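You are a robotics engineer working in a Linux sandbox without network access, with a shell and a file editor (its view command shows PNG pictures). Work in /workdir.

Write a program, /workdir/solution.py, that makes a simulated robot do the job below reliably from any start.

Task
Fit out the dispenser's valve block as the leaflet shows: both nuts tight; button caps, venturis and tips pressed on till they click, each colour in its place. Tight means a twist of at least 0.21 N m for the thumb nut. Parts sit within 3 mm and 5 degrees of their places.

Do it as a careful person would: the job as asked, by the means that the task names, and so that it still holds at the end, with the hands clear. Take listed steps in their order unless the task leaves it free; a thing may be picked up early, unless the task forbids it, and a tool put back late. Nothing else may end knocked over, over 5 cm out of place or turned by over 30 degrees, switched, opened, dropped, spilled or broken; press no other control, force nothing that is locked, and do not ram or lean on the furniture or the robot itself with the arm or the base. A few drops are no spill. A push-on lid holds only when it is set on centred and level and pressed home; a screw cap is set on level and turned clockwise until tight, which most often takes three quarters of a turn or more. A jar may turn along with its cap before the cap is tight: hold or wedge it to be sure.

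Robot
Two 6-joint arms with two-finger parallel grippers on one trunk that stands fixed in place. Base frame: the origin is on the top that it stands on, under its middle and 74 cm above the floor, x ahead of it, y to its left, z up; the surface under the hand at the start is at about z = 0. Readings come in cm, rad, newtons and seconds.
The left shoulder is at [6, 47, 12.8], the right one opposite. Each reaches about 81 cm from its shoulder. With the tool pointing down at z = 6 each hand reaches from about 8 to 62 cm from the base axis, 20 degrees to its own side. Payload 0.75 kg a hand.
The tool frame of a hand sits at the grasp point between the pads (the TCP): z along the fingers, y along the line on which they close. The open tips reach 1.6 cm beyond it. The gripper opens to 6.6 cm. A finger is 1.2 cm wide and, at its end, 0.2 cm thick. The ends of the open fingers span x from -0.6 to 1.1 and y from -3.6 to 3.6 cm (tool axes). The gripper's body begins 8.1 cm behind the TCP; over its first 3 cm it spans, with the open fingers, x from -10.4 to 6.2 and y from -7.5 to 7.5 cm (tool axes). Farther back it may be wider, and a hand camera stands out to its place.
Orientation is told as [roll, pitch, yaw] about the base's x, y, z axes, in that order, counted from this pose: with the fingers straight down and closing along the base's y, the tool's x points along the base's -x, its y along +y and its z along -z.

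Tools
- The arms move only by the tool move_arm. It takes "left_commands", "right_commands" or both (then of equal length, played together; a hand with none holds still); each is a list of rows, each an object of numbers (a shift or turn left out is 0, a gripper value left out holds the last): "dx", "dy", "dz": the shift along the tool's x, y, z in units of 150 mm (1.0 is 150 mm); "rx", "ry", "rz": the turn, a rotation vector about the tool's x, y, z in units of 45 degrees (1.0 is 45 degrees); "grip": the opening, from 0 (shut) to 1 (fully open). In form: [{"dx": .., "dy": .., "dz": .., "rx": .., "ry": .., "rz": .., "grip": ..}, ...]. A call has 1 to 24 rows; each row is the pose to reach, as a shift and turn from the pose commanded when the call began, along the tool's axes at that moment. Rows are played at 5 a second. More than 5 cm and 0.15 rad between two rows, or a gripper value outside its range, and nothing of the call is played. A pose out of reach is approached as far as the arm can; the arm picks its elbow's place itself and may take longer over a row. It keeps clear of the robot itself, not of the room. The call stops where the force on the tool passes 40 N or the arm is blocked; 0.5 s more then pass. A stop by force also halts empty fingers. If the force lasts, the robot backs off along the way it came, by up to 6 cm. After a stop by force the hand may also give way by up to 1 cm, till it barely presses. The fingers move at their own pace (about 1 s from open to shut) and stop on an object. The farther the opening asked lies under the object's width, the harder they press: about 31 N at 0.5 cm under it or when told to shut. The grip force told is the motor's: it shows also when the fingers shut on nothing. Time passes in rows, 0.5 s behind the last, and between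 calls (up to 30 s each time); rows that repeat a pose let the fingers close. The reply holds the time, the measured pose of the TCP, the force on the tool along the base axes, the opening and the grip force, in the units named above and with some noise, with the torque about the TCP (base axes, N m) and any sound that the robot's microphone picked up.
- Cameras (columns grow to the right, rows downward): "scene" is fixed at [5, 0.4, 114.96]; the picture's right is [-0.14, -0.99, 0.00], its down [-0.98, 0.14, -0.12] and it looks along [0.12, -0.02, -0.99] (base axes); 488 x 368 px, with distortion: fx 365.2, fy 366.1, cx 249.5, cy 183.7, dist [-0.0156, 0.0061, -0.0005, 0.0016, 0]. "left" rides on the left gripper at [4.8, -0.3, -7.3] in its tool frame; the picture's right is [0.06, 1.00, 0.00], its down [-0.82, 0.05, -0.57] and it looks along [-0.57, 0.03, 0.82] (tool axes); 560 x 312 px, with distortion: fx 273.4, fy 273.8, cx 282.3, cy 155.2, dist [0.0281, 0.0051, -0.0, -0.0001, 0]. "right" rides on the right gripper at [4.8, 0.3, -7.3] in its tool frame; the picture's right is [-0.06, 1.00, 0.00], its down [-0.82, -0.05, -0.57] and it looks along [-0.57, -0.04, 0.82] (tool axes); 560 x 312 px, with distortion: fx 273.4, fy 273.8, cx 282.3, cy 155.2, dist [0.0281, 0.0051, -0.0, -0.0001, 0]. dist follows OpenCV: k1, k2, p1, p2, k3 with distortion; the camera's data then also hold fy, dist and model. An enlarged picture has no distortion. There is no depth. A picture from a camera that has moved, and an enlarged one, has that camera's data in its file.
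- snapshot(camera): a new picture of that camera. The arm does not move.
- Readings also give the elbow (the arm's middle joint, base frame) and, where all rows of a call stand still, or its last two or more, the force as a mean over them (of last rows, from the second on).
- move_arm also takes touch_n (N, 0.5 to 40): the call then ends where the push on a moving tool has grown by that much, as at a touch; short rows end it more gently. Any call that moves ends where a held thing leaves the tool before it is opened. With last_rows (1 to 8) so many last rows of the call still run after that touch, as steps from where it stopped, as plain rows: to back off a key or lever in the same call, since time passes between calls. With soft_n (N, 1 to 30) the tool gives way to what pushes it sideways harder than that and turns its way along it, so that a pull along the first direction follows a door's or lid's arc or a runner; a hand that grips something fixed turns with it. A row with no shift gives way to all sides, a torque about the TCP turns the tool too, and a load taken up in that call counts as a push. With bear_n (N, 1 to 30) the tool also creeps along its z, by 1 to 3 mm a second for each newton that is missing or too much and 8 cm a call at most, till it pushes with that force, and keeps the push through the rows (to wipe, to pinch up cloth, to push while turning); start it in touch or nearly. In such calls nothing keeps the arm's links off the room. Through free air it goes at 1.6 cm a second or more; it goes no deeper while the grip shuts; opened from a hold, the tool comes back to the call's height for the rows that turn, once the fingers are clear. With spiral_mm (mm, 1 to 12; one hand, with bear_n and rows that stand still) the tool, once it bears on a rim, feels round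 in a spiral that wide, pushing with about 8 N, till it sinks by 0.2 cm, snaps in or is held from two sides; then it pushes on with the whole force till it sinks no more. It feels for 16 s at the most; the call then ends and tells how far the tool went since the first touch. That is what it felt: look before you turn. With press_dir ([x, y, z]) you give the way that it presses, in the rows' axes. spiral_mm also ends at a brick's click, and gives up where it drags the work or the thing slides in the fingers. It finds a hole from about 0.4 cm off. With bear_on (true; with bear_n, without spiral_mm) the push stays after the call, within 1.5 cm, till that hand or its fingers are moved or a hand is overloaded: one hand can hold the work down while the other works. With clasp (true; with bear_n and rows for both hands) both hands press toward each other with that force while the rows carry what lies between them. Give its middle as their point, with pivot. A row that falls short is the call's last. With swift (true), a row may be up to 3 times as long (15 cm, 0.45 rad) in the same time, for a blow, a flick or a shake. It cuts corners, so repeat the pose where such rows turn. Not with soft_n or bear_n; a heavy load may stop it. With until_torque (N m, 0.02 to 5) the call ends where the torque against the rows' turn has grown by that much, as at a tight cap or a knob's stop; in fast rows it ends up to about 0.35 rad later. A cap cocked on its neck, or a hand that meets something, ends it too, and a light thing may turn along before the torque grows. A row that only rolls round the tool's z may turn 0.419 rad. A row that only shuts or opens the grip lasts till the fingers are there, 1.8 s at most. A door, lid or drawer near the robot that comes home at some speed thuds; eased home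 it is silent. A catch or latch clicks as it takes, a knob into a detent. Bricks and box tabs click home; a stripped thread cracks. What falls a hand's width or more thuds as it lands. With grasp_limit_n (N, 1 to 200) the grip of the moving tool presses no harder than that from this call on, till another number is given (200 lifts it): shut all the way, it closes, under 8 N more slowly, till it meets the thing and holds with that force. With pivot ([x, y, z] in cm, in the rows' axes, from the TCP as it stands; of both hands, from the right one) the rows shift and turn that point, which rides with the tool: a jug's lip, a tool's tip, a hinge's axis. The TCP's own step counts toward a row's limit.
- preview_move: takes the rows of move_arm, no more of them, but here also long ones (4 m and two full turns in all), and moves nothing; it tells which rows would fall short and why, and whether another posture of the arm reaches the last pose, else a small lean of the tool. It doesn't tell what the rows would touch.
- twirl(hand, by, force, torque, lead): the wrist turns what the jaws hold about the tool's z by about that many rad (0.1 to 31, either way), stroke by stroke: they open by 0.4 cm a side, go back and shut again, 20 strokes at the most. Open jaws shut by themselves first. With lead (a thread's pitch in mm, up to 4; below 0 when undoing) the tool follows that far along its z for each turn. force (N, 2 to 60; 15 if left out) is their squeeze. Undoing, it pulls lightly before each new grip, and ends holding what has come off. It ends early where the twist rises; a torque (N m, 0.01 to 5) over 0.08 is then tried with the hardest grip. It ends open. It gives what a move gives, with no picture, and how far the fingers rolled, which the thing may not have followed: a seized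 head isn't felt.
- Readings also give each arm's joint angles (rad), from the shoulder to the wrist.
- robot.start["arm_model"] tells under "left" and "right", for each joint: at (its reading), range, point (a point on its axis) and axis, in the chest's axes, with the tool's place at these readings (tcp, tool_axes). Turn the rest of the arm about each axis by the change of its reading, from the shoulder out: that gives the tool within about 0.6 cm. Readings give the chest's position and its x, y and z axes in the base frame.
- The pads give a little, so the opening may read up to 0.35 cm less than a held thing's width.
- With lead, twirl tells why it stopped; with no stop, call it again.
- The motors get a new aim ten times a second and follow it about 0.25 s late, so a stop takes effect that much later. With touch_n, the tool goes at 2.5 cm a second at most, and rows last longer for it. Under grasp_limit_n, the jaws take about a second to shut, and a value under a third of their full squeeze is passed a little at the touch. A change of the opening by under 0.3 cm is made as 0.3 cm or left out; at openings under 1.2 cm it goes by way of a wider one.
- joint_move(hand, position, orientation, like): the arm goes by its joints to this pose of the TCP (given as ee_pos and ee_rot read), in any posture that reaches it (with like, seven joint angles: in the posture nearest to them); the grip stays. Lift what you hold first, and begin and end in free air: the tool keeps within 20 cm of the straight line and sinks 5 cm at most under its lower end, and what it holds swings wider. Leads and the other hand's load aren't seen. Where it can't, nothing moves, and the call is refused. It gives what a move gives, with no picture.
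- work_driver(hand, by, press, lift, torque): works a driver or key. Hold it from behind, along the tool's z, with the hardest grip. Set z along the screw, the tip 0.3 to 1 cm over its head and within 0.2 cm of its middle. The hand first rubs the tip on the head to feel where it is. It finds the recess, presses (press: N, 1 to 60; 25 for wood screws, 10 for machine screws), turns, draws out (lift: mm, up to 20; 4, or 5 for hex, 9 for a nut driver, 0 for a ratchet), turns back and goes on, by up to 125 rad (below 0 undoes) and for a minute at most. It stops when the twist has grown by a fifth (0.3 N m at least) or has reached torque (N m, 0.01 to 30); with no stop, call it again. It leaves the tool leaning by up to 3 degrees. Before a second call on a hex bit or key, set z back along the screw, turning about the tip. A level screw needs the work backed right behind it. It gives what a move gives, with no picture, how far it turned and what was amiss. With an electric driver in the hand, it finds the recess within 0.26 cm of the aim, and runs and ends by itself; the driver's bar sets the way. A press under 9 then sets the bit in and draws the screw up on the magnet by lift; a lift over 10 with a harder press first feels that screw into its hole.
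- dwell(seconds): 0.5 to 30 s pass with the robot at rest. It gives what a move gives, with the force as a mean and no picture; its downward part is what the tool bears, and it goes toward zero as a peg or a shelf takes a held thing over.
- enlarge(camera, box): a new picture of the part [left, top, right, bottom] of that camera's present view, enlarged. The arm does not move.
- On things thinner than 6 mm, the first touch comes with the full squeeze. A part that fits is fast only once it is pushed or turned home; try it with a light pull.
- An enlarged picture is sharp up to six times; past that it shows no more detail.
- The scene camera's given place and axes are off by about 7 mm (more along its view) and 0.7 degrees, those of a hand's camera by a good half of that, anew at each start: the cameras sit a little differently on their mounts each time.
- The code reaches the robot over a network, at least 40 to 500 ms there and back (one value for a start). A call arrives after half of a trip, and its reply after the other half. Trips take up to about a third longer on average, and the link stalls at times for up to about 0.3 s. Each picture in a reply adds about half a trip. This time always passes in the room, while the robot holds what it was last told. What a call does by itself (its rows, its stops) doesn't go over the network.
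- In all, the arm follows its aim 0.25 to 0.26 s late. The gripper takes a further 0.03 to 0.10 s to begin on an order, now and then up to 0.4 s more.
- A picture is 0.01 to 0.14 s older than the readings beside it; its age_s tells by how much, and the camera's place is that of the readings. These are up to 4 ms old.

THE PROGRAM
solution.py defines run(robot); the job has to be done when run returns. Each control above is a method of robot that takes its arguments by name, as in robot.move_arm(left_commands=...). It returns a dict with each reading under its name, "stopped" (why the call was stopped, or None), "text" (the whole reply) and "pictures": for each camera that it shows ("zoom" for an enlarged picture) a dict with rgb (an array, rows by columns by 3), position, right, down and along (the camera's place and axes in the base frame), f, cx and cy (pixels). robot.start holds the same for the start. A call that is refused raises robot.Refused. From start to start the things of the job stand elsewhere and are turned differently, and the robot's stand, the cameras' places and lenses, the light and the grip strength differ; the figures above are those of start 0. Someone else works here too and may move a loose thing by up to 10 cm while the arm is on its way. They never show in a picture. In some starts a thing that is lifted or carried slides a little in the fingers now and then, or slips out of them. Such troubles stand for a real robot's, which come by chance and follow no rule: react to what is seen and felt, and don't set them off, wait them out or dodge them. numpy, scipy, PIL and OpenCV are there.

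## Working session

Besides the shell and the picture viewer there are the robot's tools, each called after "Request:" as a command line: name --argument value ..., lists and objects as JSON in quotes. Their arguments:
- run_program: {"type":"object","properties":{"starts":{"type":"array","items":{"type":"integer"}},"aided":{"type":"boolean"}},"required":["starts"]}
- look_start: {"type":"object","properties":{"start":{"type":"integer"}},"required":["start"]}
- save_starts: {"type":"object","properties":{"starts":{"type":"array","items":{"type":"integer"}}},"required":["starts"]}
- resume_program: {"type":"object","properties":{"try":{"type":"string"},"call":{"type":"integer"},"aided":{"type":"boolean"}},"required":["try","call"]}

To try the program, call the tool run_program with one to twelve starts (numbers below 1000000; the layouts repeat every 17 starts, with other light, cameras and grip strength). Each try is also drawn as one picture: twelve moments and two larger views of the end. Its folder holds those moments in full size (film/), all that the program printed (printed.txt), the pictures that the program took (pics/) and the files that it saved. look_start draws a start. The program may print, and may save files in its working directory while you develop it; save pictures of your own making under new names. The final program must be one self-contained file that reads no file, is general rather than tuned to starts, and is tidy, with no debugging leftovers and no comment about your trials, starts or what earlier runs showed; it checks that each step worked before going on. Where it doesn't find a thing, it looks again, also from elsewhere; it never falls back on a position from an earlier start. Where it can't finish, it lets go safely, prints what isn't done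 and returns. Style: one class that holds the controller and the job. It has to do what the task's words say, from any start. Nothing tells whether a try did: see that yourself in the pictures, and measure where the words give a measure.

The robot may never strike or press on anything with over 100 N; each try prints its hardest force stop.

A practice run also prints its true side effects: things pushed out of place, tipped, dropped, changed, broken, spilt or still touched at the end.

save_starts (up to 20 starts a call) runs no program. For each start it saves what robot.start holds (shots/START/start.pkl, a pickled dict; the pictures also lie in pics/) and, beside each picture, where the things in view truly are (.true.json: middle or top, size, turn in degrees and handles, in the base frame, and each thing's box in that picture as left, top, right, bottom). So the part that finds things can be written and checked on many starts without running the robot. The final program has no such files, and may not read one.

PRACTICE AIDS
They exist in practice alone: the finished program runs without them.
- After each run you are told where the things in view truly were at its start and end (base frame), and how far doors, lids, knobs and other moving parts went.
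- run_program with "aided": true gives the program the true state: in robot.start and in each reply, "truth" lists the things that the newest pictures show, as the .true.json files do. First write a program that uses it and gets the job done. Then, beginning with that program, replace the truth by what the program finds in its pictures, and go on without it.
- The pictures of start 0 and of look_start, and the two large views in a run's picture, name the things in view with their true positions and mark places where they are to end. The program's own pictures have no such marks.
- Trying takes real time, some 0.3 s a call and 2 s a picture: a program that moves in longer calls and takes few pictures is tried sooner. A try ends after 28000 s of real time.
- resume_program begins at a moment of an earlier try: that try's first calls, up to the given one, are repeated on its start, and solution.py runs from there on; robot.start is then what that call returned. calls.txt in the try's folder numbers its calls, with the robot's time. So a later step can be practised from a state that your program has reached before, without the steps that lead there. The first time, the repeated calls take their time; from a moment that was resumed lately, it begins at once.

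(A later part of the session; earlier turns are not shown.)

```bash
cd /workdir && cat dev/parts/00_head.py dev/parts/10_geom.py
```

```text
"""Fits out the dispenser's valve block: strainers, plate, nuts, caps, venturis, tips.

Lengths are in cm, angles in rad, poses are 4 x 4 matrices in the base frame.  A round
part's frame has its origin in the middle of the end that goes down and z along its axis.
"""
import itertools
from types import SimpleNamespace

import cv2
import numpy as np
from scipy.optimize import least_squares
from scipy.spatial.transform import Rotation

# The arms.
SIDE = {'left': 1.0, 'right': -1.0}
OTHER = {'left': 'right', 'right': 'left'}
SHOULDER = {hand: np.array([6.0, 47.0 * side, 12.8]) for hand, side in SIDE.items()}
UPPER_ARM, ELBOW_SET, FOREARM, HAND = np.hypot(6, 30), np.arctan2(6, 30), 30.0, 19.97
JOINT_LOW = np.array([-1.08, -0.9, 0.42, -2.9, 0.4, -2.95])
JOINT_HIGH = np.array([1.29, 1.17, 2.75, 2.9, 2.12, 2.95])
FINGERS_DOWN = np.diag([-1.0, 1.0, -1.0])
OPEN = 6.6
PAD_X = 0.33
SAG = np.array([0, 2.6, 2.06, 12, 7.5, 0]) * 1e-3
GIVE = np.array([4, 3.0, 3.0, 12, 7.5, 15]) * 1e-3
FRICTION = np.array([2.5, 0, 5, 2, 2.5, 3.5]) * 1e-3
LOAD_FRICTION = np.array([0, 1.9, 0, 0, 0, 0]) * 1e-3
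PICTURE = (560, 312)

# The valve block: origin on its top under the middle of the stems, x to the rear.
COLUMNS = (9.9, 3.3, -3.3, -9.9)
BLOCK_HEIGHT = 4.0
BLOCK_BODY = ((-8.57, -16.42, -BLOCK_HEIGHT), (4.89, 16.42, 0.0))
SOCKETS = {'tip': (-6.93, 0.78, 0.42, 1.11), 'venturi': (-3.63, 1.225, 0.83, 1.6),
           'strainer': (2.685, 1.28, 0.93, 1.58)}
STEM = [(0.835, 0), (0.835, 1.63), (0.56, 1.63), (0.56, 3.92), (0.4, 3.92), (0.4, 4.55), (0.28, 4.75)]
STUDS = ((1.3, 14.62), (1.3, -14.62))
STUD = [(0.9, 0), (0.9, 2.88), (0.32, 2.88), (0.32, 5.08)]
BLOCK_LUGS = (((-3.2, -19, -BLOCK_HEIGHT), (-0.5, 19, -2.4)), ((1.1, 0, -3.0), (3.1, 18.6, -0.8)))
# The plate (origin in the middle of its underside), the rests under it, and the boards.
PLATE_BODY = ((-2.7, -16.2, 0), (2.7, 16.2, 0.8))
PLATE_HOLES = [(-1.3, y, 0.7) for y in COLUMNS] + [(0, y, 0.405) for _, y in STUDS]
REST_HEIGHT = 1.4
RESTS = [((-4.1, y - 0.7, -REST_HEIGHT), (4.1, y + 0.7, 0)) for y in (-6.45, 6.45)]
BOARD_BODY = ((-7.5, -10, 0), (7.5, 10, 1.8))
# The leaflet (origin in the middle of its lower edge), the leaning box that holds its easel,
# and a wider one that the arm keeps out of.
LEAFLET_WIDTH, LEAFLET_LEAN = 21, 0.53
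EASEL, EASEL_BERTH = ((-0.2, -21.4, 0), (16.5, 21.4, 34)), ((-1.5, -22.8, 8), (16.5, 22.8, 36))
# How far the bench runs behind the block and to its sides.
BENCH = (42, 61.5)

# The round parts: outline (radius, z), further circles (radius, z), and the colours they show.
PROFILES = {
    'strainer': [(0.76, 0), (0.9, 0.18), (0.9, 1.5), (1.15, 1.5), (1.15, 2.7)],
    'nut': [(1.0, 0), (1.0, 0.3), (1.35, 0.3), (1.35, 1.5)],
    'cap': [(1.3, 0), (1.3, 1.52), (1.15, 1.75)],
    'venturi': [(0.645, 0), (0.79, 0.15), (0.79, 1.5), (1.135, 1.5), (1.135, 3.5), (0.735, 4.2), (0.585, 4.2),
                (0.585, 4.8), (0.705, 4.8), (0.537, 5.6)],
    'tip': [(0.28, 0), (0.4, 0.14), (0.4, 1.0), (0.75, 1.0), (0.75, 2.6), (0.44, 3.0)]}
CIRCLES = {'strainer': [(0.635, 2.7)], 'cap': [(0.41, 0)],
           'venturi': [(0.8, z) for z in (0.43, 0.61, 0.88, 1.06)] + [(0.372, 5.6)], 'tip': []}
# Where a part is held: the z on its axis, and the tool's z at which that point lies.
HOLDS = {'strainer': (2.15, 1.15), 'nut': (0.8, 1.05), 'cap': (0.88, 1.0), 'venturi': (2.5, 0.95),
         'tip': (1.8, 1.25), 'plate': (0.25, 0.9)}
# How far above its seat a part first meets it.
ENTRY = {'strainer': 1.5, 'plate': 2.2, 'nut': 1.4, 'cap': 0.85, 'venturi': 1.5, 'tip': 1.0}
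# How much wider than a part the fingers open (freely, in a tight place), how far from it they pause,
# and the cost of putting it down on its way.
SLACKS, HOVER, DETOUR = (1.3, 0.7), 2.5, 1.5
# Ways to take a part: the extra cost, the fingers' slack, whether they reach less deep, how far askew.
TAKES = ((0, SLACKS[0], False, 0), (0.5, SLACKS[1], False, 0), (1.5, SLACKS[0], True, 0), (2, SLACKS[1], True, 0),
         (3.5, SLACKS[0] + 0.3, False, 0.45), (3.5, SLACKS[0] + 0.3, False, -0.45))
# Circles of another colour, and how likely each kind is to stand, to lie and to stand on its head.
MARKS = {'nut': [(0.5, 0), (0.5, 1.5)], 'venturi': [(0.82, 0.55), (0.82, 0.95)]}
STANCES = {'strainer': (1, 0.85, 0.85), 'nut': (1, 0.85, 0.98), 'cap': (1, 0.94, 0.98),
           'venturi': (0.85, 1, 0), 'tip': (0, 1, 0.8)}
# The leaflet's steps in their order, and what goes where, from left to right.
COLOURS = {'strainer': ['pale'] * 4, 'plate': ['slate'], 'nut': ['black'] * 2,
           'cap': ['blue', 'green', 'red', 'yellow'], 'venturi': ['black'] * 4,
           'tip': ['orange', 'purple', 'teal', 'pink']}
SNAPPING = ('cap', 'venturi', 'tip')
# The nuts: how far above its seat the thread takes, its pitch, the angle from lobe to lobe,
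# and the twists (N m) at which a nut counts as snug and to which it is then tightened.
THREAD, PITCH, LOBE, SNUG, TIGHT = 0.75, 0.127, np.pi / 4, 0.12, 0.36
# Hue (degrees), its spread, and the range of saturation, once the block looks grey.
HUES = {'blue': (221, 16, 0.48, 1), 'green': (135, 24, 0.33, 1), 'red': (5, 11, 0.55, 1),
        'yellow': (46, 11, 0.68, 1), 'orange': (24, 10, 0.7, 1), 'purple': (276, 28, 0.33, 1),
        'teal': (178, 15, 0.42, 1), 'pink': (336, 20, 0.2, 0.65)}


def pose(place=(0, 0, 0), turn=(0, 0, 0)):
    """Poses from places and rotation vectors (either may be a stack)."""
    place, turn = np.broadcast_arrays(np.asarray(place, float), np.asarray(turn, float))
    out = np.zeros(place.shape[:-1] + (4, 4))
    turns = Rotation.from_rotvec(np.array(turn).reshape(-1, 3)).as_matrix()
    out[..., :3, :3] = turns.reshape(place.shape + (3,))
    out[..., :3, 3] = place
    out[..., 3, 3] = 1
    return out


def spin(axis, angle):
    """Poses that turn about the x (0), y (1) or z (2) axis."""
    angle = np.asarray(angle, float)
    out = np.zeros(angle.shape + (4, 4)) + np.eye(4)
    i, j = (axis + 1) % 3, (axis + 2) % 3
    out[..., i, i] = out[..., j, j] = np.cos(angle)
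    out[..., j, i] = np.sin(angle)
    out[..., i, j] = -np.sin(angle)
    return out


def inverse(frame):
    return np.linalg.inv(frame)


def twist(frame):
    """A pose as six numbers: its place and its rotation vector."""
    turn = Rotation.from_matrix(frame[..., :3, :3]).as_rotvec()
    return np.concatenate([frame[..., :3, 3], turn], -1)


def apply(frame, points):
    return np.asarray(points) @ np.swapaxes(frame[..., :3, :3], -1, -2) + frame[..., None, :3, 3]


def lifted(frame, height):
    return pose((0, 0, height)) @ frame


def between(start, end, count):
    """Poses along the straight way from one pose to another."""
    steps = np.linspace(0, twist(inverse(start) @ end), count)
    return start @ pose(steps[:, :3], steps[:, 3:])


def norm(vectors):
    return np.linalg.norm(vectors, axis=-1)


def links(hand, joints):
    """The frames of the six joints and of the tool."""
    q, mirror = np.moveaxis(np.asarray(joints), -1, 0), -SIDE[hand]
    steps = (pose(SHOULDER[hand]) @ spin(2, mirror * q[0]), spin(1, q[1] + ELBOW_SET),
             pose((0, 0, UPPER_ARM)) @ spin(1, q[2] - ELBOW_SET),
             pose((0, 0, FOREARM)) @ spin(2, mirror * q[3]), spin(1, q[4]),
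             spin(2, mirror * q[5]), pose((0, 0, HAND)))
    return list(itertools.accumulate(steps, np.matmul))


def forward(hand, joints):
    return links(hand, joints)[-1]


def backward(hand, tool):
    """Joint angles for tool poses, elbow up and wrist bent down; a far pose stretches the arm."""
    mirror = -SIDE[hand]
    wrist = tool[..., :3, 3] - HAND * tool[..., :3, 2] - SHOULDER[hand]
    waist = np.arctan2(wrist[..., 1], wrist[..., 0])
    cosine = (norm(wrist) ** 2 - UPPER_ARM ** 2 - FOREARM ** 2) / (2 * UPPER_ARM * FOREARM)
    bend = np.arccos(np.clip(cosine, -1, 1))
    lean = (np.arctan2(norm(wrist[..., :2]), wrist[..., 2])
            - np.arctan2(FOREARM * np.sin(bend), UPPER_ARM + FOREARM * np.cos(bend)))
    rest = spin(1, -lean - bend) @ spin(2, -waist) @ tool
    return np.stack([mirror * waist, lean - ELBOW_SET, bend + ELBOW_SET,
                     mirror * np.arctan2(rest[..., 1, 2], rest[..., 0, 2]),
                     np.arccos(np.clip(rest[..., 2, 2], -1, 1)),
                     mirror * np.arctan2(rest[..., 2, 1], -rest[..., 2, 0])], -1)


def torques(hand, joints, point, force, reach=6):
    """Joint torques (N m) of a force (N) at a point that the first `reach` joints carry."""
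    frames, out = links(hand, joints), np.zeros(np.shape(joints))
    for k in range(reach):
        axis = frames[k][..., :3, 1] if k in (1, 2, 4) else -SIDE[hand] * frames[k][..., :3, 2]
        out[..., k] = (axis * np.cross(point - frames[k][..., :3, 3], force)).sum(-1) / 100
    return out


def weight(hand, joints):
    """Joint torques of the arm's own weight."""
    frames = links(hand, joints)
    masses = ((1, (0, 0, 15), 7.8), (2, (0, 0, 15), 6.9), (5, (-1, 0, 9), 8.8))
    return sum(torques(hand, joints, (frames[k] @ pose(at))[..., :3, 3], (0, 0, -load), k + 1)
               for k, at, load in masses)


def solid(frame, half, rounding=0.0):
    """An obstacle: a box about a frame, its upright edges rounded (fully: a cylinder)."""
    return SimpleNamespace(frame=frame, half=np.array(half, float), rounding=rounding,
                           extent=np.abs(frame[:3, :3]) @ half)


def crate(frame, corners):
    low, high = np.array(corners, float)
    return solid(frame @ pose((low + high) / 2), (high - low) / 2)


def drums(frame, profile):
    """Cylinders that enclose a turned profile."""
    walls = []
    for (r0, z0), (r1, z1) in zip(profile, profile[1:]):
        if walls and z1 > z0 and abs(walls[-1][0] - max(r0, r1)) < 0.17:
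            walls[-1] = max(walls[-1][0], r0, r1), walls[-1][1], z1
        elif z1 > z0:
            walls.append((max(r0, r1), z0, z1))
    return [solid(frame @ pose((0, 0, (z0 + z1) / 2)), (r, r, (z1 - z0) / 2), r) for r, z0, z1 in walls]


def gaps(points, solids, most=3.0):
    """The distance from each point to the nearest of the solids, up to `most`."""
    flat = np.ascontiguousarray(np.reshape(points, (-1, 3)).T)
    out, low, high = np.full(flat.shape[1], most), flat.min(1, initial=np.inf), flat.max(1, initial=-np.inf)
    for body in solids:
        centre, extent = body.frame[:3, 3], body.extent + most
        if (centre + extent < low).any() or (centre - extent > high).any():
            continue
        near = np.flatnonzero(flat[2] < centre[2] + extent[2])
        for k in (1, 0):
            near = near[np.abs(flat[k, near] - centre[k]) < extent[k]]
        x, y, top = np.abs(body.frame[:3, :3].T @ (flat[:, near] - centre[:, None])) - body.half[:, None]
        x, y = x + body.rounding, y + body.rounding
        side = np.hypot(np.maximum(x, 0), np.maximum(y, 0)) + np.minimum(np.maximum(x, y), 0) - body.rounding
        gap = np.hypot(np.maximum(side, 0), np.maximum(top, 0)) + np.minimum(np.maximum(side, top), 0)
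        out[near] = np.minimum(out[near], gap)
    return out.reshape(np.shape(points)[:-1])


def finger(width, side, depths):
    """Points round a finger's cross sections at these tool z."""
    stations, points = (-4.8, -4.0, 1.63), []
    for z in depths:
        back, front, inner, outer = (np.interp(z, stations, row) for row in (
            (-2.6, -1.7, -0.14), (2.6, 2.0, 0.83), (0.4, 0.38, 0.0), (2.6, 2.35, 0.15)))
        across = np.linspace(back, front, 3 + int((front - back) / 1.6))
        points += [(x, side * (width / 2 + y), z) for x in across for y in (inner, outer)]
        points += [(x, side * (width / 2 + (inner + outer) / 2), z) for x in (back, front) if outer > 1]
    return np.array(points)


def hand_points(width):
    """Points on the hand in the tool frame, and the extra room that each of them needs."""
    depths = np.linspace(1.63, -4.8, 10)
    body = [(x, y, -6.2) for x in (-2.2, 0, 2.2) for y in np.linspace(-7.5, 7.5, 11)]
    rim = ((3.8, -6.4), (5.3, -6.7), (6.2, -7.7), (6.2, -10), (-4, -8.1), (-5.2, -8.1), (-6.4, -8.1),
           (-7.7, -8.3), (-9, -9.6), (-10.4, -11), (-9, -14), (4, -14), (-4, -19), (4, -19), (0, -24))
    body += [(x, y, z) for x, z in rim for y in (-2.3, 0, 2.3)]
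    points = np.vstack([finger(width, 1, depths), finger(width, -1, depths), body])
    return points, np.interp(points[:, 2], (-7, -2, 1.63), (0.5, 0.1, 0))


def shape(lathes=(), boxes=(), rings=(), lines=(), cores=()):
    """Something to be seen: turned profiles (x, y, [(radius, z), ...]), boxes (low, high), further
    circles (x, y, radius, z), further lines (start, end), and walls that hide but don't show."""
    rings, walls, lines = list(rings), [], list(lines)
    for x, y, profile in lathes:
        run = np.diff([(0, profile[0][1]), *profile, (0, profile[-1][1])], axis=0)
        bends = np.abs(np.diff(np.arctan2(run[:, 1], run[:, 0])))
        rings += [(x, y, *step) for step, bend in zip(profile, bends) if bend > 0.83]
        walls += [(x, y, *a, *b) for a, b in zip(profile, profile[1:]) if b[1] > a[1]]
    for low, high in boxes:
        corners = list(itertools.product(*zip(low, high)))
        lines += [(a, b) for a, b in itertools.combinations(corners, 2)
                  if np.count_nonzero(np.subtract(a, b)) == 1]
    return SimpleNamespace(rings=np.reshape(rings, (-1, 4)), sides=walls, walls=np.reshape([*walls, *cores], (-1, 6)),
                           lines=np.array(lines, float), boxes=np.array(boxes, float))


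def circle(radius, z, count=16):
    angle = np.arange(count) * 2 * np.pi / count
    return np.c_[radius * np.cos(angle), radius * np.sin(angle), np.full(count, z)]


def nut_shape():
    """The thumb nut: a knob with eight lobes on a round collar, and a brass bush through both."""
    _, (collar, step), _, (_, top) = PROFILES['nut']
    radii = 1.305 - 0.115 * np.cos(np.arange(48) * np.pi / 3)
    rims = [circle(radii, z, 48) for z in (step, top)]
    form = shape(rings=[(0, 0, collar, 0)] + [(0, 0, r, z) for r in (0.43, 0.59) for z in (0, top)] * 2,
                 lines=[line for rim in rims for line in zip(rim, np.roll(rim, 1, 0))],
                 cores=[(0, 0, collar, 0, collar, step), (0, 0, radii.min(), step, radii.min(), top)])
    form.sides = shape([(0, 0, PROFILES['nut'])]).sides
    return form


def outline(form, eye, step):
    """Points and directions of the edges and outlines of a shape, as seen from the eye."""
    lines = list(form.lines)
    for x, y, r0, z0, r1, z1 in form.sides:
        view = eye - (x, y, z0)
        cosine = (r0 + (r1 - r0) / (z1 - z0) * view[2]) / max(norm(view[:2]), 1e-6)
        for sign in (1, -1) if abs(cosine) < 0.97 else ():
            angle = np.arctan2(view[1], view[0]) + sign * np.arccos(cosine)
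            lines.append(np.array([(x + r * np.cos(angle), y + r * np.sin(angle), z)
                                   for r, z in ((r0, z0), (r1, z1))]))
    points, ways = [], []
    for a, b in lines:
        count = int(np.clip(norm(b - a) / step, 1, 50))
        points.append(a + (np.arange(count)[:, None] + 0.5) / count * (b - a))
        ways.append(np.tile((b - a) / norm(b - a), (count, 1)))
    for x, y, r, z in form.rings:
        angle = np.linspace(0, 2 * np.pi, max(int(2 * np.pi * r / step), 8), endpoint=False)
        points.append(np.stack([x + r * np.cos(angle), y + r * np.sin(angle), z + 0 * angle], 1))
        ways.append(np.stack([-np.sin(angle), np.cos(angle), 0 * angle], 1))
    return np.vstack(points), np.vstack(ways)


def hidden(form, points, eye, slack=0.03):
    """Which points the shape hides from the eye (all in the shape's frame)."""
    ray = eye - points
    ray[np.abs(ray) < 1e-9] = 1e-9
    x, y, r0, z0, r1, z1 = form.walls.T[:, :, None]
    ends = (z0 + slack / 3 - points[:, 2]) / ray[:, 2], (z1 - slack / 3 - points[:, 2]) / ray[:, 2]
    near, far = np.maximum(np.minimum(*ends), 0), np.minimum(np.maximum(*ends), 1)
    slope = (r1 - r0) / (z1 - z0)
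    radius, growth = r0 - slack + slope * (points[:, 2] - z0), slope * ray[:, 2]
    dx, dy = points[:, 0] - x, points[:, 1] - y
    a = ray[:, 0] ** 2 + ray[:, 1] ** 2 - growth ** 2
    b = dx * ray[:, 0] + dy * ray[:, 1] - radius * growth
    c = dx ** 2 + dy ** 2 - radius ** 2
    nearest = np.clip(-b / np.where(np.abs(a) < 1e-9, 1e-9, a), near, far)
    depth = np.minimum.reduce([(a * t + 2 * b) * t + c for t in (near, far, nearest)])
    out = ((near < far) & (depth < 0)).any(0)
    for low, high in form.boxes:
        ends = (low + slack - points) / ray, (high - slack - points) / ray
        out |= np.maximum(np.minimum(*ends).max(1), 0) < np.minimum(np.maximum(*ends).min(1), 1)
    return out


def project(shot, points):
    """Pixels of points of the base frame."""
    local = apply(inverse(shot.camera), points)
    return local[:, :2] / np.maximum(local[:, 2:], 0.5) * shot.f + shot.centre


def cell_of(pixels):
    """Columns and rows of the picture for these pixels."""
    return np.clip(np.round(pixels), 0, np.subtract(PICTURE, 1)).astype(int).T


def on_level(shot, pixels, height):
    """Where the rays through these pixels meet a level plane."""
    flat = (np.asarray(pixels, float) - shot.centre) / shot.f
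    rays = np.concatenate([flat, np.ones_like(flat[..., :1])], -1) @ shot.camera[:3, :3].T
    eye = shot.camera[:3, 3]
    return eye + rays * (height - eye[2]) / np.minimum(rays[..., 2:], -0.05)


def hulls(shot, form, frame):
    """The outlines in the picture of each wall of a turned shape."""
    angle = np.linspace(0, 2 * np.pi, 20, endpoint=False)
    x, y, r0, z0, r1, z1 = form.walls.T[:, :, None]
    rims = np.concatenate([np.stack([x + r * np.cos(angle), y + r * np.sin(angle), z + 0 * angle], -1)
                           for r, z in ((r0, z0), (r1, z1))], 1)
    return project(shot, apply(frame, rims.reshape(-1, 3))).reshape(len(rims), -1, 2)


def fill(mask, groups, value=1):
    """Paint the convex hull of each group of pixels."""
    for pixels in groups:
        if len(pixels) > 2:
            corners = cv2.convexHull(np.clip(pixels * 16, -1e6, 1e6).round().astype(np.int32))
            cv2.fillConvexPoly(mask, corners, value, shift=4)
    return mask


def disc(radius):
    return cv2.getStructuringElement(cv2.MORPH_ELLIPSE, (2 * max(int(radius), 1) + 1,) * 2)


def middle(kind, frame):
    return frame[..., :3, 3] + frame[..., :3, 2] * LENGTH[kind] / 2


def resting(kind, place, tilt, heading=0.0):
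    """A part that stands (tilt 0), lies (a right angle) or stands on its head at a place on a surface."""
    height = RADIUS[kind] if abs(np.cos(tilt)) < 0.5 else LENGTH[kind] / 2
    return lifted(pose(place), height) @ spin(2, heading) @ spin(1, tilt) @ pose((0, 0, -LENGTH[kind] / 2))


def flipped(kind, frame, eye):
    """A part the other way round, resting where its bulk looks the same from the eye."""
    if kind == 'plate':
        return frame @ spin(2, np.pi)
    other = frame @ pose((0, 0, 2 * HOLDS[kind][0]), (np.pi, 0, 0))
    ray = middle(kind, other) - eye
    return pose(ray * (middle(kind, frame) - middle(kind, other))[2] / ray[2]) @ other


def turned(kind, frame, angle):
    """A part turned about the upright through its middle."""
    about = pose(middle(kind, frame))
    return about @ spin(2, angle) @ inverse(about) @ frame


def likelihood(kind, frame):
    """How likely a part is to rest in this stance."""
    return STANCES[kind][1 - round(frame[2, 2])] if kind in STANCES else 1


def surface(body):
    """Points all over an obstacle."""
    angle = np.arange(12) * np.pi / 6 + np.pi / 12
    way = np.c_[np.cos(angle), np.sin(angle)]
    rim = np.sign(way) * (body.half[:2] - body.rounding) + way * body.rounding
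    rim = np.linspace(rim, np.roll(rim, 1, 0), 12).reshape(-1, 2)
    return apply(body.frame, np.vstack([np.c_[rim, np.full(len(rim), z)]
                                        for z in np.linspace(-1, 1, 9) * body.half[2]]))


PARK = {hand: pose((27, 46 * side, 22), (0, np.pi, 0)) for hand, side in SIDE.items()}
BLOCK_POSTS = ([(x, y, [(r, 0), (r, top)]) for x, r, _, top in SOCKETS.values() for y in COLUMNS]
               + [(0, y, STEM) for y in COLUMNS] + [(x, y, STUD) for x, y in STUDS])
BLOCK = shape(BLOCK_POSTS, [BLOCK_BODY],
              [(x, y, bore, top) for x, _, bore, top in SOCKETS.values() for y in COLUMNS])
PLATE = shape(boxes=[PLATE_BODY], rings=[(*hole, PLATE_BODY[1][2]) for hole in PLATE_HOLES])
BOARD = shape(boxes=[BOARD_BODY])
LEAFLET = shape(lines=[((0, -LEAFLET_WIDTH, 0), (0, LEAFLET_WIDTH, 0))]
                + [((0, y, 0), (8 * np.tan(LEAFLET_LEAN), y, 8)) for y in (-LEAFLET_WIDTH, LEAFLET_WIDTH)])
ROBOT = [solid(pose(), (5.5, 5.5, 60), 5.5)] + [
    solid(pose((*place[:2], 0)), (r, r, top), r) for place in SHOULDER.values() for r, top in ((11.7, 1.2), (7, 12))]
FORMS = {kind: shape([(0, 0, PROFILES[kind])], rings=[(0, 0, *ring) for ring in rings])
         for kind, rings in CIRCLES.items()} | {'plate': PLATE, 'nut': nut_shape()}
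FACES = FORMS | {'strainer': shape([(0, 0, PROFILES['strainer'][3:])]), 'nut': shape([(0, 0, PROFILES['nut'])])}
RADIUS = {kind: max(r for r, _ in profile) for kind, profile in PROFILES.items()} | {'plate': PLATE_BODY[1][0]}
LENGTH = {kind: profile[-1][1] for kind, profile in PROFILES.items()} | {'plate': PLATE_BODY[1][2]}


def grips(kind):
    """Tool poses in a part's frame, and the part's width between the fingers for each."""
    height, depth = HOLDS[kind]
    angles = np.radians(np.arange(-180, 180, 7.5))
    pads = pose((-PAD_X * (0.6 if kind == 'nut' else 1), 0, -depth))
    across = pose(np.outer(height + 0.15 * np.cos(angles), (0, 0, 1))) @ spin(1, np.pi + angles) @ pads
    if kind == 'plate':
        holds = np.concatenate([spin(2, turn) @ across for turn in (np.pi / 2, -np.pi / 2)])
        return holds, np.full(len(holds), 2 * RADIUS[kind])
    along = pose((0, 0, LENGTH[kind] / 2)) @ spin(0, np.array([1, -1]) * np.pi / 2) @ pads
    return np.concatenate([across, along]), np.r_[np.full(len(across), 2 * RADIUS[kind]), [LENGTH[kind]] * 2]


def new_part(kind, colour, frame=None, merit=0.0):
    """A part as far as it is known.  Its state is loose, held, seated or gone."""
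    return SimpleNamespace(kind=kind, colour=colour, frame=frame, merit=merit, state='loose', examined=False,
                           doubts=0, setbacks=0)


def centre_of(part):
    return middle(part.kind, part.frame)


def lies(frame):
    return abs(frame[2, 2]) < 0.7


def bodies(parts):
    """These parts as obstacles."""
    return [body for part in parts for body in (
        [crate(part.frame, PLATE_BODY)] if part.kind == 'plate' else drums(part.frame, PROFILES[part.kind]))]


def skin(kind):
    """Points on a part, in its own frame."""
    if kind == 'plate':
        (x0, y0, z0), (x1, y1, _) = PLATE_BODY
        return np.array([(x, y, z0) for x in np.linspace(x0, x1, 4) for y in np.linspace(y0, y1, 25)])
    return np.vstack([circle(r, z, 8) for r, z in PROFILES[kind]])
```

```bash
cd /workdir && cat dev/parts/20_motion.py
```

```text
class Fitter:
    """The controller and the job."""

    def __init__(self, robot):
        self.robot = robot
        self.reply = robot.start
        self.offset = {hand: np.zeros(6) for hand in SIDE}
        self.given = {hand: self.given_mount(hand) for hand in SIDE}
        self.mount = dict(self.given)
        self.lens = {hand: {'f': picture['f'], 'centre': (picture['cx'], picture['cy'])}
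                     for hand, picture in robot.start['pictures'].items()}
        self.bias = {hand: np.zeros(6) for hand in SIDE}
        self.held = {hand: None for hand in SIDE}
        self.tried = {hand: [] for hand in SIDE}
        self.aim, self.adrift = {}, set()
        for hand in SIDE:
            self.lose_aim(hand)
        self.sightings, self.greys = [], {hand: [] for hand in SIDE}
        self.block = self.rests = self.leaflet = None
        self.boards, self.parts, self.done, self.snaps = [], [], set(), 0

    # ---------------------------------------------------------------- readings

    def call(self, name, **arguments):
        """Use a control and keep its readings; a refusal counts as a stop."""
        try:
            reply = getattr(self.robot, name)(**arguments)
        except self.robot.Refused as refusal:
            reply = {'stopped': f'refused: {refusal}', 'text': ''}
        self.reply = {**self.reply, **reply}
        self.snaps += 'snap' in reply.get('text', '')
        return self.reply

    def read_pose(self, hand):
        frame = pose(self.reply[hand + '_ee_pos'])
        turn = Rotation.from_euler('xyz', self.reply[hand + '_ee_rot'])
        frame[:3, :3] = turn.as_matrix() @ FINGERS_DOWN
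        return frame

    def given_mount(self, hand):
        picture = self.reply['pictures'][hand]
        axes = np.transpose([picture[axis] for axis in ('right', 'down', 'along')])
        camera = pose(picture['position'], Rotation.from_matrix(axes).as_rotvec())
        return inverse(self.read_pose(hand)) @ camera

    def joints(self, hand):
        """The true joint angles."""
        return backward(hand, self.read_pose(hand)) + self.offset[hand]

    def tool(self, hand):
        """The true pose of the tool."""
        return forward(hand, self.joints(hand))

    def width(self, hand):
        return self.reply[hand + '_width']

    # ---------------------------------------------------------------- room to move

    def those(self, state, kind=None):
        return [part for part in self.parts if part.state == state and kind in (None, part.kind)]

    def scenery(self):
        """What stands on the bench, other than the boards and the loose parts."""
        out = list(ROBOT)
        if self.block is not None:
            out += [crate(self.block, corners) for corners in (BLOCK_BODY, *BLOCK_LUGS)]
            for x, y, profile in BLOCK_POSTS:
                out += drums(self.block @ pose((x, y, 0)), profile)
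        if self.leaflet is not None:
            out += [crate(self.leaflet @ spin(1, LEAFLET_LEAN), EASEL)]
        if self.rests is not None:
            out += [crate(self.rests, corners) for corners in RESTS]
        return out + bodies(self.those('seated'))

    def obstacles(self, without=None):
        """Everything that a hand may not touch; until the bench is known, a wide berth."""
        out = self.scenery() + [crate(frame, BOARD_BODY) for frame in self.boards]
        out += bodies(part for part in self.those('loose') if part is not without)
        if self.leaflet is not None:
            out += [crate(self.leaflet @ spin(1, LEAFLET_LEAN), EASEL_BERTH)]
        if self.block is not None:
            wall = BENCH[0] if self.leaflet is not None else 26
            out += [crate(self.block, ((wall, -90, -5), (wall + 30, 90, 90)))]
        if not self.parts:
            out += [crate(pose(), ((-10, -70, 0), (70, 70, 6)))]
        return out

    @staticmethod
    def room(tools, width, solids, load=np.zeros((0, 3)), most=3.0):
        """For each tool pose, the least gap between the hand with its load and anything else."""
        points, extra = hand_points(width)
        points, extra = apply(tools, np.vstack([points, load])), np.r_[extra, np.zeros(len(load))]
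        return np.minimum((np.minimum(gaps(points, solids, most + 0.5), points[..., 2]) - extra).min(-1), most)

    @staticmethod
    def own_room(hand, tools, width):
        """About how far the hand is from where the arm would refuse it for its own base."""
        points = apply(tools, [(0, width / 2, -1.7), (0, -width / 2, -1.7), (0, 0, -11.2), (-5.6, 0, -17.4)])
        away = np.hypot(norm(points[..., :2] - SHOULDER[hand][:2]), np.maximum(points[..., 2] - 3.5, 0))
        return (away - (13.8, 13.8, 18.2, 19.5)).min(-1)

    def strain(self, hand, tools, width=OPEN, berth=2.3):
        """How awkward each tool pose is for the arm: infinite where it can't be taken with this berth
        to its base.  Poses that were tried in vain count as awkward."""
        joints, near = backward(hand, tools), self.own_room(hand, tools, width)
        spare = np.minimum(joints - JOINT_LOW, JOINT_HIGH - joints)
        cost = 4 * (np.maximum(0.25 - spare, 0) ** 2).sum(-1) + 0.4 * np.maximum(3 - near, 0) ** 2
        for tried in self.tried[hand]:
            cost += 2 * np.exp(-(norm((tools - tried)[..., :3, 3]) / 3) ** 2
                               - ((tools - tried)[..., :3, :3] ** 2).sum((-1, -2)) / 0.3)
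        return np.where((spare.min(-1) > 0) & (near > berth), cost, np.inf)

    # ---------------------------------------------------------------- moving

    def lose_aim(self, hand):
        """The arm's commanded pose is no longer known: guess it from where the arm hangs."""
        self.aim[hand] = forward(hand, self.at_rest(hand, self.joints(hand)))
        self.adrift.add(hand)

    def regain_aim(self, hand):
        """Lift the hand clear and give the arm its aim in full, for the rows that follow."""
        start, tool = self.joints(hand), self.tool(hand)
        clear = np.clip(self.raised(hand, start, tool[2, 3] + 1.5), JOINT_LOW, JOINT_HIGH)
        self.follow(hand, self.timed(hand, [start, clear], 0.6), False)
        aim = self.aim[hand]
        turn = Rotation.from_matrix(aim[:3, :3] @ FINGERS_DOWN).as_euler('xyz')
        if not self.call('joint_move', hand=hand, position=aim[:3, 3].tolist(), orientation=turn.tolist(),
                         like=np.insert(backward(hand, aim), 2, 0).tolist())['stopped']:
            self.adrift.discard(hand)

    def play(self, hand, commands, openings=()):
        """Send joint commands as rows, with openings of the fingers by row; False if the arm was
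        stopped or fell short."""
        aims, openings = forward(hand, commands), dict(openings)
        gap = twist(inverse(self.aim[hand]) @ aims[0])
        extra = int(max(norm(gap[:3]) / 4.5, norm(gap[3:]) / 0.135))
        aims = np.concatenate([between(self.aim[hand], aims[0], extra + 2)[1:], aims[1:]])
        for first in range(0, len(aims), 24):
            batch = aims[first:first + 24]
            steps = twist(inverse(self.aim[hand]) @ batch) / ([15] * 3 + [np.pi / 4] * 3)
            rows = [dict(zip(('dx', 'dy', 'dz', 'rx', 'ry', 'rz'), step)) for step in steps.tolist()]
            for index, row in enumerate(rows, first - extra):
                if index in openings:
                    row['grip'] = min(openings[index] / OPEN, 1.0)
            self.call('move_arm', **{hand + '_commands': rows})
            self.aim[hand] = batch[-1]
            if self.reply['stopped'] or 'short by' in self.reply['text']:
                self.lose_aim(hand)
                return False
        return True

    def grip(self, hand, opening):
        self.call('move_arm', **{hand + '_commands': [{'grip': min(opening / OPEN, 1.0)}]})

    def roll(self, hand, angle, count, sink=0.0, **options):
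        """Turn the tool about its z in so many rows; True if the turn was ended by the torque asked for."""
        rows = [{'rz': share * angle * 4 / np.pi, 'dz': share * sink / 15}
                for share in np.linspace(0, 1, count + 1)[1:].tolist()]
        stopped = self.call('move_arm', **{hand + '_commands': rows}, **options)['stopped']
        pivot = pose(options.get('pivot', (0, 0, 0)))
        self.aim[hand] = self.aim[hand] @ pivot @ pose((0, 0, sink), (0, 0, angle)) @ inverse(pivot)
        if stopped or 'short by' in self.reply['text']:
            self.lose_aim(hand)
        return 'torque grew' in (stopped or '')

    def at_rest(self, hand, joints):
        """The commands under which the joints hang at these true angles."""
        return joints - self.offset[hand] - SAG * weight(hand, joints) + self.bias[hand]

    def follow(self, hand, path, exact=True, openings=()):
        """Run through true joint angles, one set a row, leading the joints by their sag and
        friction; at the end the lead for the friction is taken back, so that they don't creep."""
        path = np.array(path)
        load, rest = weight(hand, path), self.at_rest(hand, path)
        way = np.diff(path, axis=0, prepend=[self.joints(hand)])
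        for k in range(1, len(way)):
            way[k] = np.where(np.abs(way[k]) < 5e-4, way[k] + way[k - 1], way[k])
        lead = rest + np.clip(way / 2.5e-3, -1, 1) * (FRICTION + LOAD_FRICTION * np.abs(load))
        return self.play(hand, np.vstack([lead] + [lead[-1]] * 2 * exact + [rest[-1]]), openings)

    def timed(self, hand, corners, pace=1.0):
        """Rows along straight lines between joint angles, easing in and out."""
        fine = np.vstack([np.linspace(a, b, 25)[:-1] for a, b in zip(corners, corners[1:])]
                         + [corners[-1]])
        tools = forward(hand, fine)
        steps = twist(inverse(tools[:-1]) @ tools[1:])
        need = np.maximum(norm(steps[:, :3]) / 3.4, norm(steps[:, 3:]) / 0.115) / pace
        done = np.r_[0, np.cumsum(need + 1e-9)]
        count = int(np.ceil(done[-1] + 1))
        speed = np.minimum(np.minimum(np.arange(count), np.arange(count)[::-1]) + 0.5, 1)
        marks = np.cumsum(speed) / speed.sum() * done[-1]
        return np.stack([np.interp(marks, done, column) for column in fine.T], 1)

    def glide(self, hand, tool, pace=0.3, exact=True):
        """Go straight to a tool pose near by."""
        return self.follow(hand, self.timed(hand, backward(hand, between(self.tool(hand), tool, 5)), pace), exact)

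    def miss(self, hand, tool, points):
        """How far these points of the tool are from where a tool pose has them; height counts less."""
        return norm((apply(self.tool(hand), points) - apply(tool, points)) * (1, 1, 0.25)).max()

    def nudge(self, hand, tool, points, within):
        """Correct the arm till these points of the tool are where a tool pose has them."""
        goal = backward(hand, tool)
        for _ in range(6):
            if self.miss(hand, tool, points) < within:
                break
            self.bias[hand] += 0.25 * np.clip(goal - self.joints(hand), -0.004, 0.004)
            if not self.follow(hand, [goal]):
                break

    def raised(self, hand, joints, height):
        """The same tool pose, lifted till its lowest point is that high, as far as the arm can."""
        tool = forward(hand, joints)
        lowest = apply(tool, np.vstack([self.carried(hand), hand_points(OPEN)[0]]))[:, 2].min()
        tool = lifted(tool, max(height - lowest, 0))
        for _ in range(30):
            out = backward(hand, tool)
            if out[2] > min(joints[2], 0.6) - 1e-6:
                break
            inward = (SHOULDER[hand] - tool[:3, 3] + HAND * tool[:3, 2]) * (1, 1, 0)
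            tool = pose(0.3 * inward / norm(inward)) @ tool
        return np.clip(out, np.minimum(JOINT_LOW, joints), np.maximum(JOINT_HIGH, joints))

    def carried(self, hand):
        """Points on what the hand holds, in the tool frame."""
        part = self.held[hand]
        return np.zeros((0, 3)) if part is None else apply(part.in_hand, skin(part.kind))

    def route(self, hand, goal, opening):
        """The lowest of a few ways up, across and down that keeps clear of everything, if need be
        with the arm drawn in on the way; None if all of them would touch something."""
        start, solids, load = self.joints(hand), self.obstacles(), self.carried(hand)
        widths, best = (self.width(hand), max(self.width(hand), opening), opening), (-np.inf, None)
        drawn_in = backward(hand, PARK[hand])[1:5]
        for tucks, height in itertools.product(((), (0,), (1,), (0, 1)), (0, 5, 8, 11, 13, 16, 20, 25)):
            ends = [self.raised(hand, joints, height) for joints in (start, goal)]
            across = [ends[0], *(np.r_[ends[k][0], drawn_in, ends[k][5]] for k in tucks), ends[1]]
            legs = [forward(hand, path) for path in (np.linspace(start, ends[0], 8), np.vstack(np.linspace(
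                across[:-1], across[1:], 50)), np.linspace(ends[1], goal, 8))]
            up, over, down = (np.minimum(self.room(leg, width, solids, load), self.own_room(hand, leg, width) + 0.5)
                              for leg, width in zip(legs, widths))
            close = not tucks and norm(ends[0] - ends[1]) < 0.15
            wanted = np.clip(min(up[0], down[-1]) - 0.1, 0.3, 2.0) if close else 2.0
            spare = min(over.min() - wanted, up.min() - min(up[0], 2.0) + 0.3, down.min() - min(down[-1], 2.0) + 0.3)
            if spare - 0.1 * len(tucks) > best[0] and over.min() > 0.3 and down.min() > min(down[-1] - 0.1, 0):
                best = spare - 0.1 * len(tucks), [start, *across, goal]
                if spare >= 0:
                    break
        return best[1]

    def travel(self, hand, tool, exact=False, opening=None):
        """Go to a tool pose through free air, setting the fingers on the way; False if it isn't reached."""
        if hand in self.adrift:
            self.regain_aim(hand)
        corners = self.route(hand, backward(hand, tool), opening or self.width(hand))
        if corners:
            path, openings = self.timed(hand, corners), {}
            if opening and abs(opening - self.width(hand)) > 0.1:
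                up, over = (norm(path - corners[k]).argmin() for k in (1, -2))
                wait = max(int(abs(opening - self.width(hand)) + 1) - (over - up), 0)
                path, openings = np.insert(path, [over] * wait, path[over], 0), {up: opening}
            if self.follow(hand, path, exact, openings) and norm((self.tool(hand) - tool)[:3, 3]) < 2 - exact:
                return True
        self.tried[hand].append(tool)
        return False

    def vantage(self, hand, point, distance, slant=0.0, bearing=None, lengthwise=None, past=()):
        """A tool pose from which the camera sees the point between the fingertips, looking down at about
        that slant; if asked, along a bearing, with a direction upright in the picture, or past obstacles."""
        lean, heading, roll = (grid.ravel() for grid in np.meshgrid(
            np.radians(np.arange(0, 51, 10)), np.radians(np.arange(0, 360, 30)),
            np.radians(np.arange(0, 360, 15))))
        tools = spin(2, heading) @ spin(1, np.pi + lean) @ spin(2, roll)
        rays = (tools @ self.mount[hand])[:, :3, :3] @ (0, -0.1, 0.995)
        tools[:, :3, 3] = point - distance * rays - (tools @ self.mount[hand])[:, :3, 3]
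        cost = (self.strain(hand, tools) + 6 * (np.arccos(-rays[:, 2].clip(-1, 1)) - slant) ** 2
                + 0.1 * norm(backward(hand, tools) - self.joints(hand)))
        if bearing is not None:
            cost += 3 * norm(rays[:, :2] - np.sin(slant) * np.array([np.cos(bearing), np.sin(bearing)]))
        if lengthwise is not None:
            cost += 8 * (tools[:, :3, 1] @ lengthwise) ** 2
        cost += 3 * (1.6 - gaps(point - np.multiply.outer((2.5, 4, 6, 9), rays), past, 1.6).min(0)) ** 2
        order, solids = np.argsort(cost)[:np.isfinite(cost).sum()], self.obstacles()
        for first in range(0, len(order), 100):
            batch = tools[order[first:first + 100]]
            clear = self.room(batch, OPEN, solids, self.carried(hand)) > 2.2
            if clear.any():
                return SimpleNamespace(tool=batch[clear][0], cost=cost[order[first + clear.argmax()]])
        return None
```

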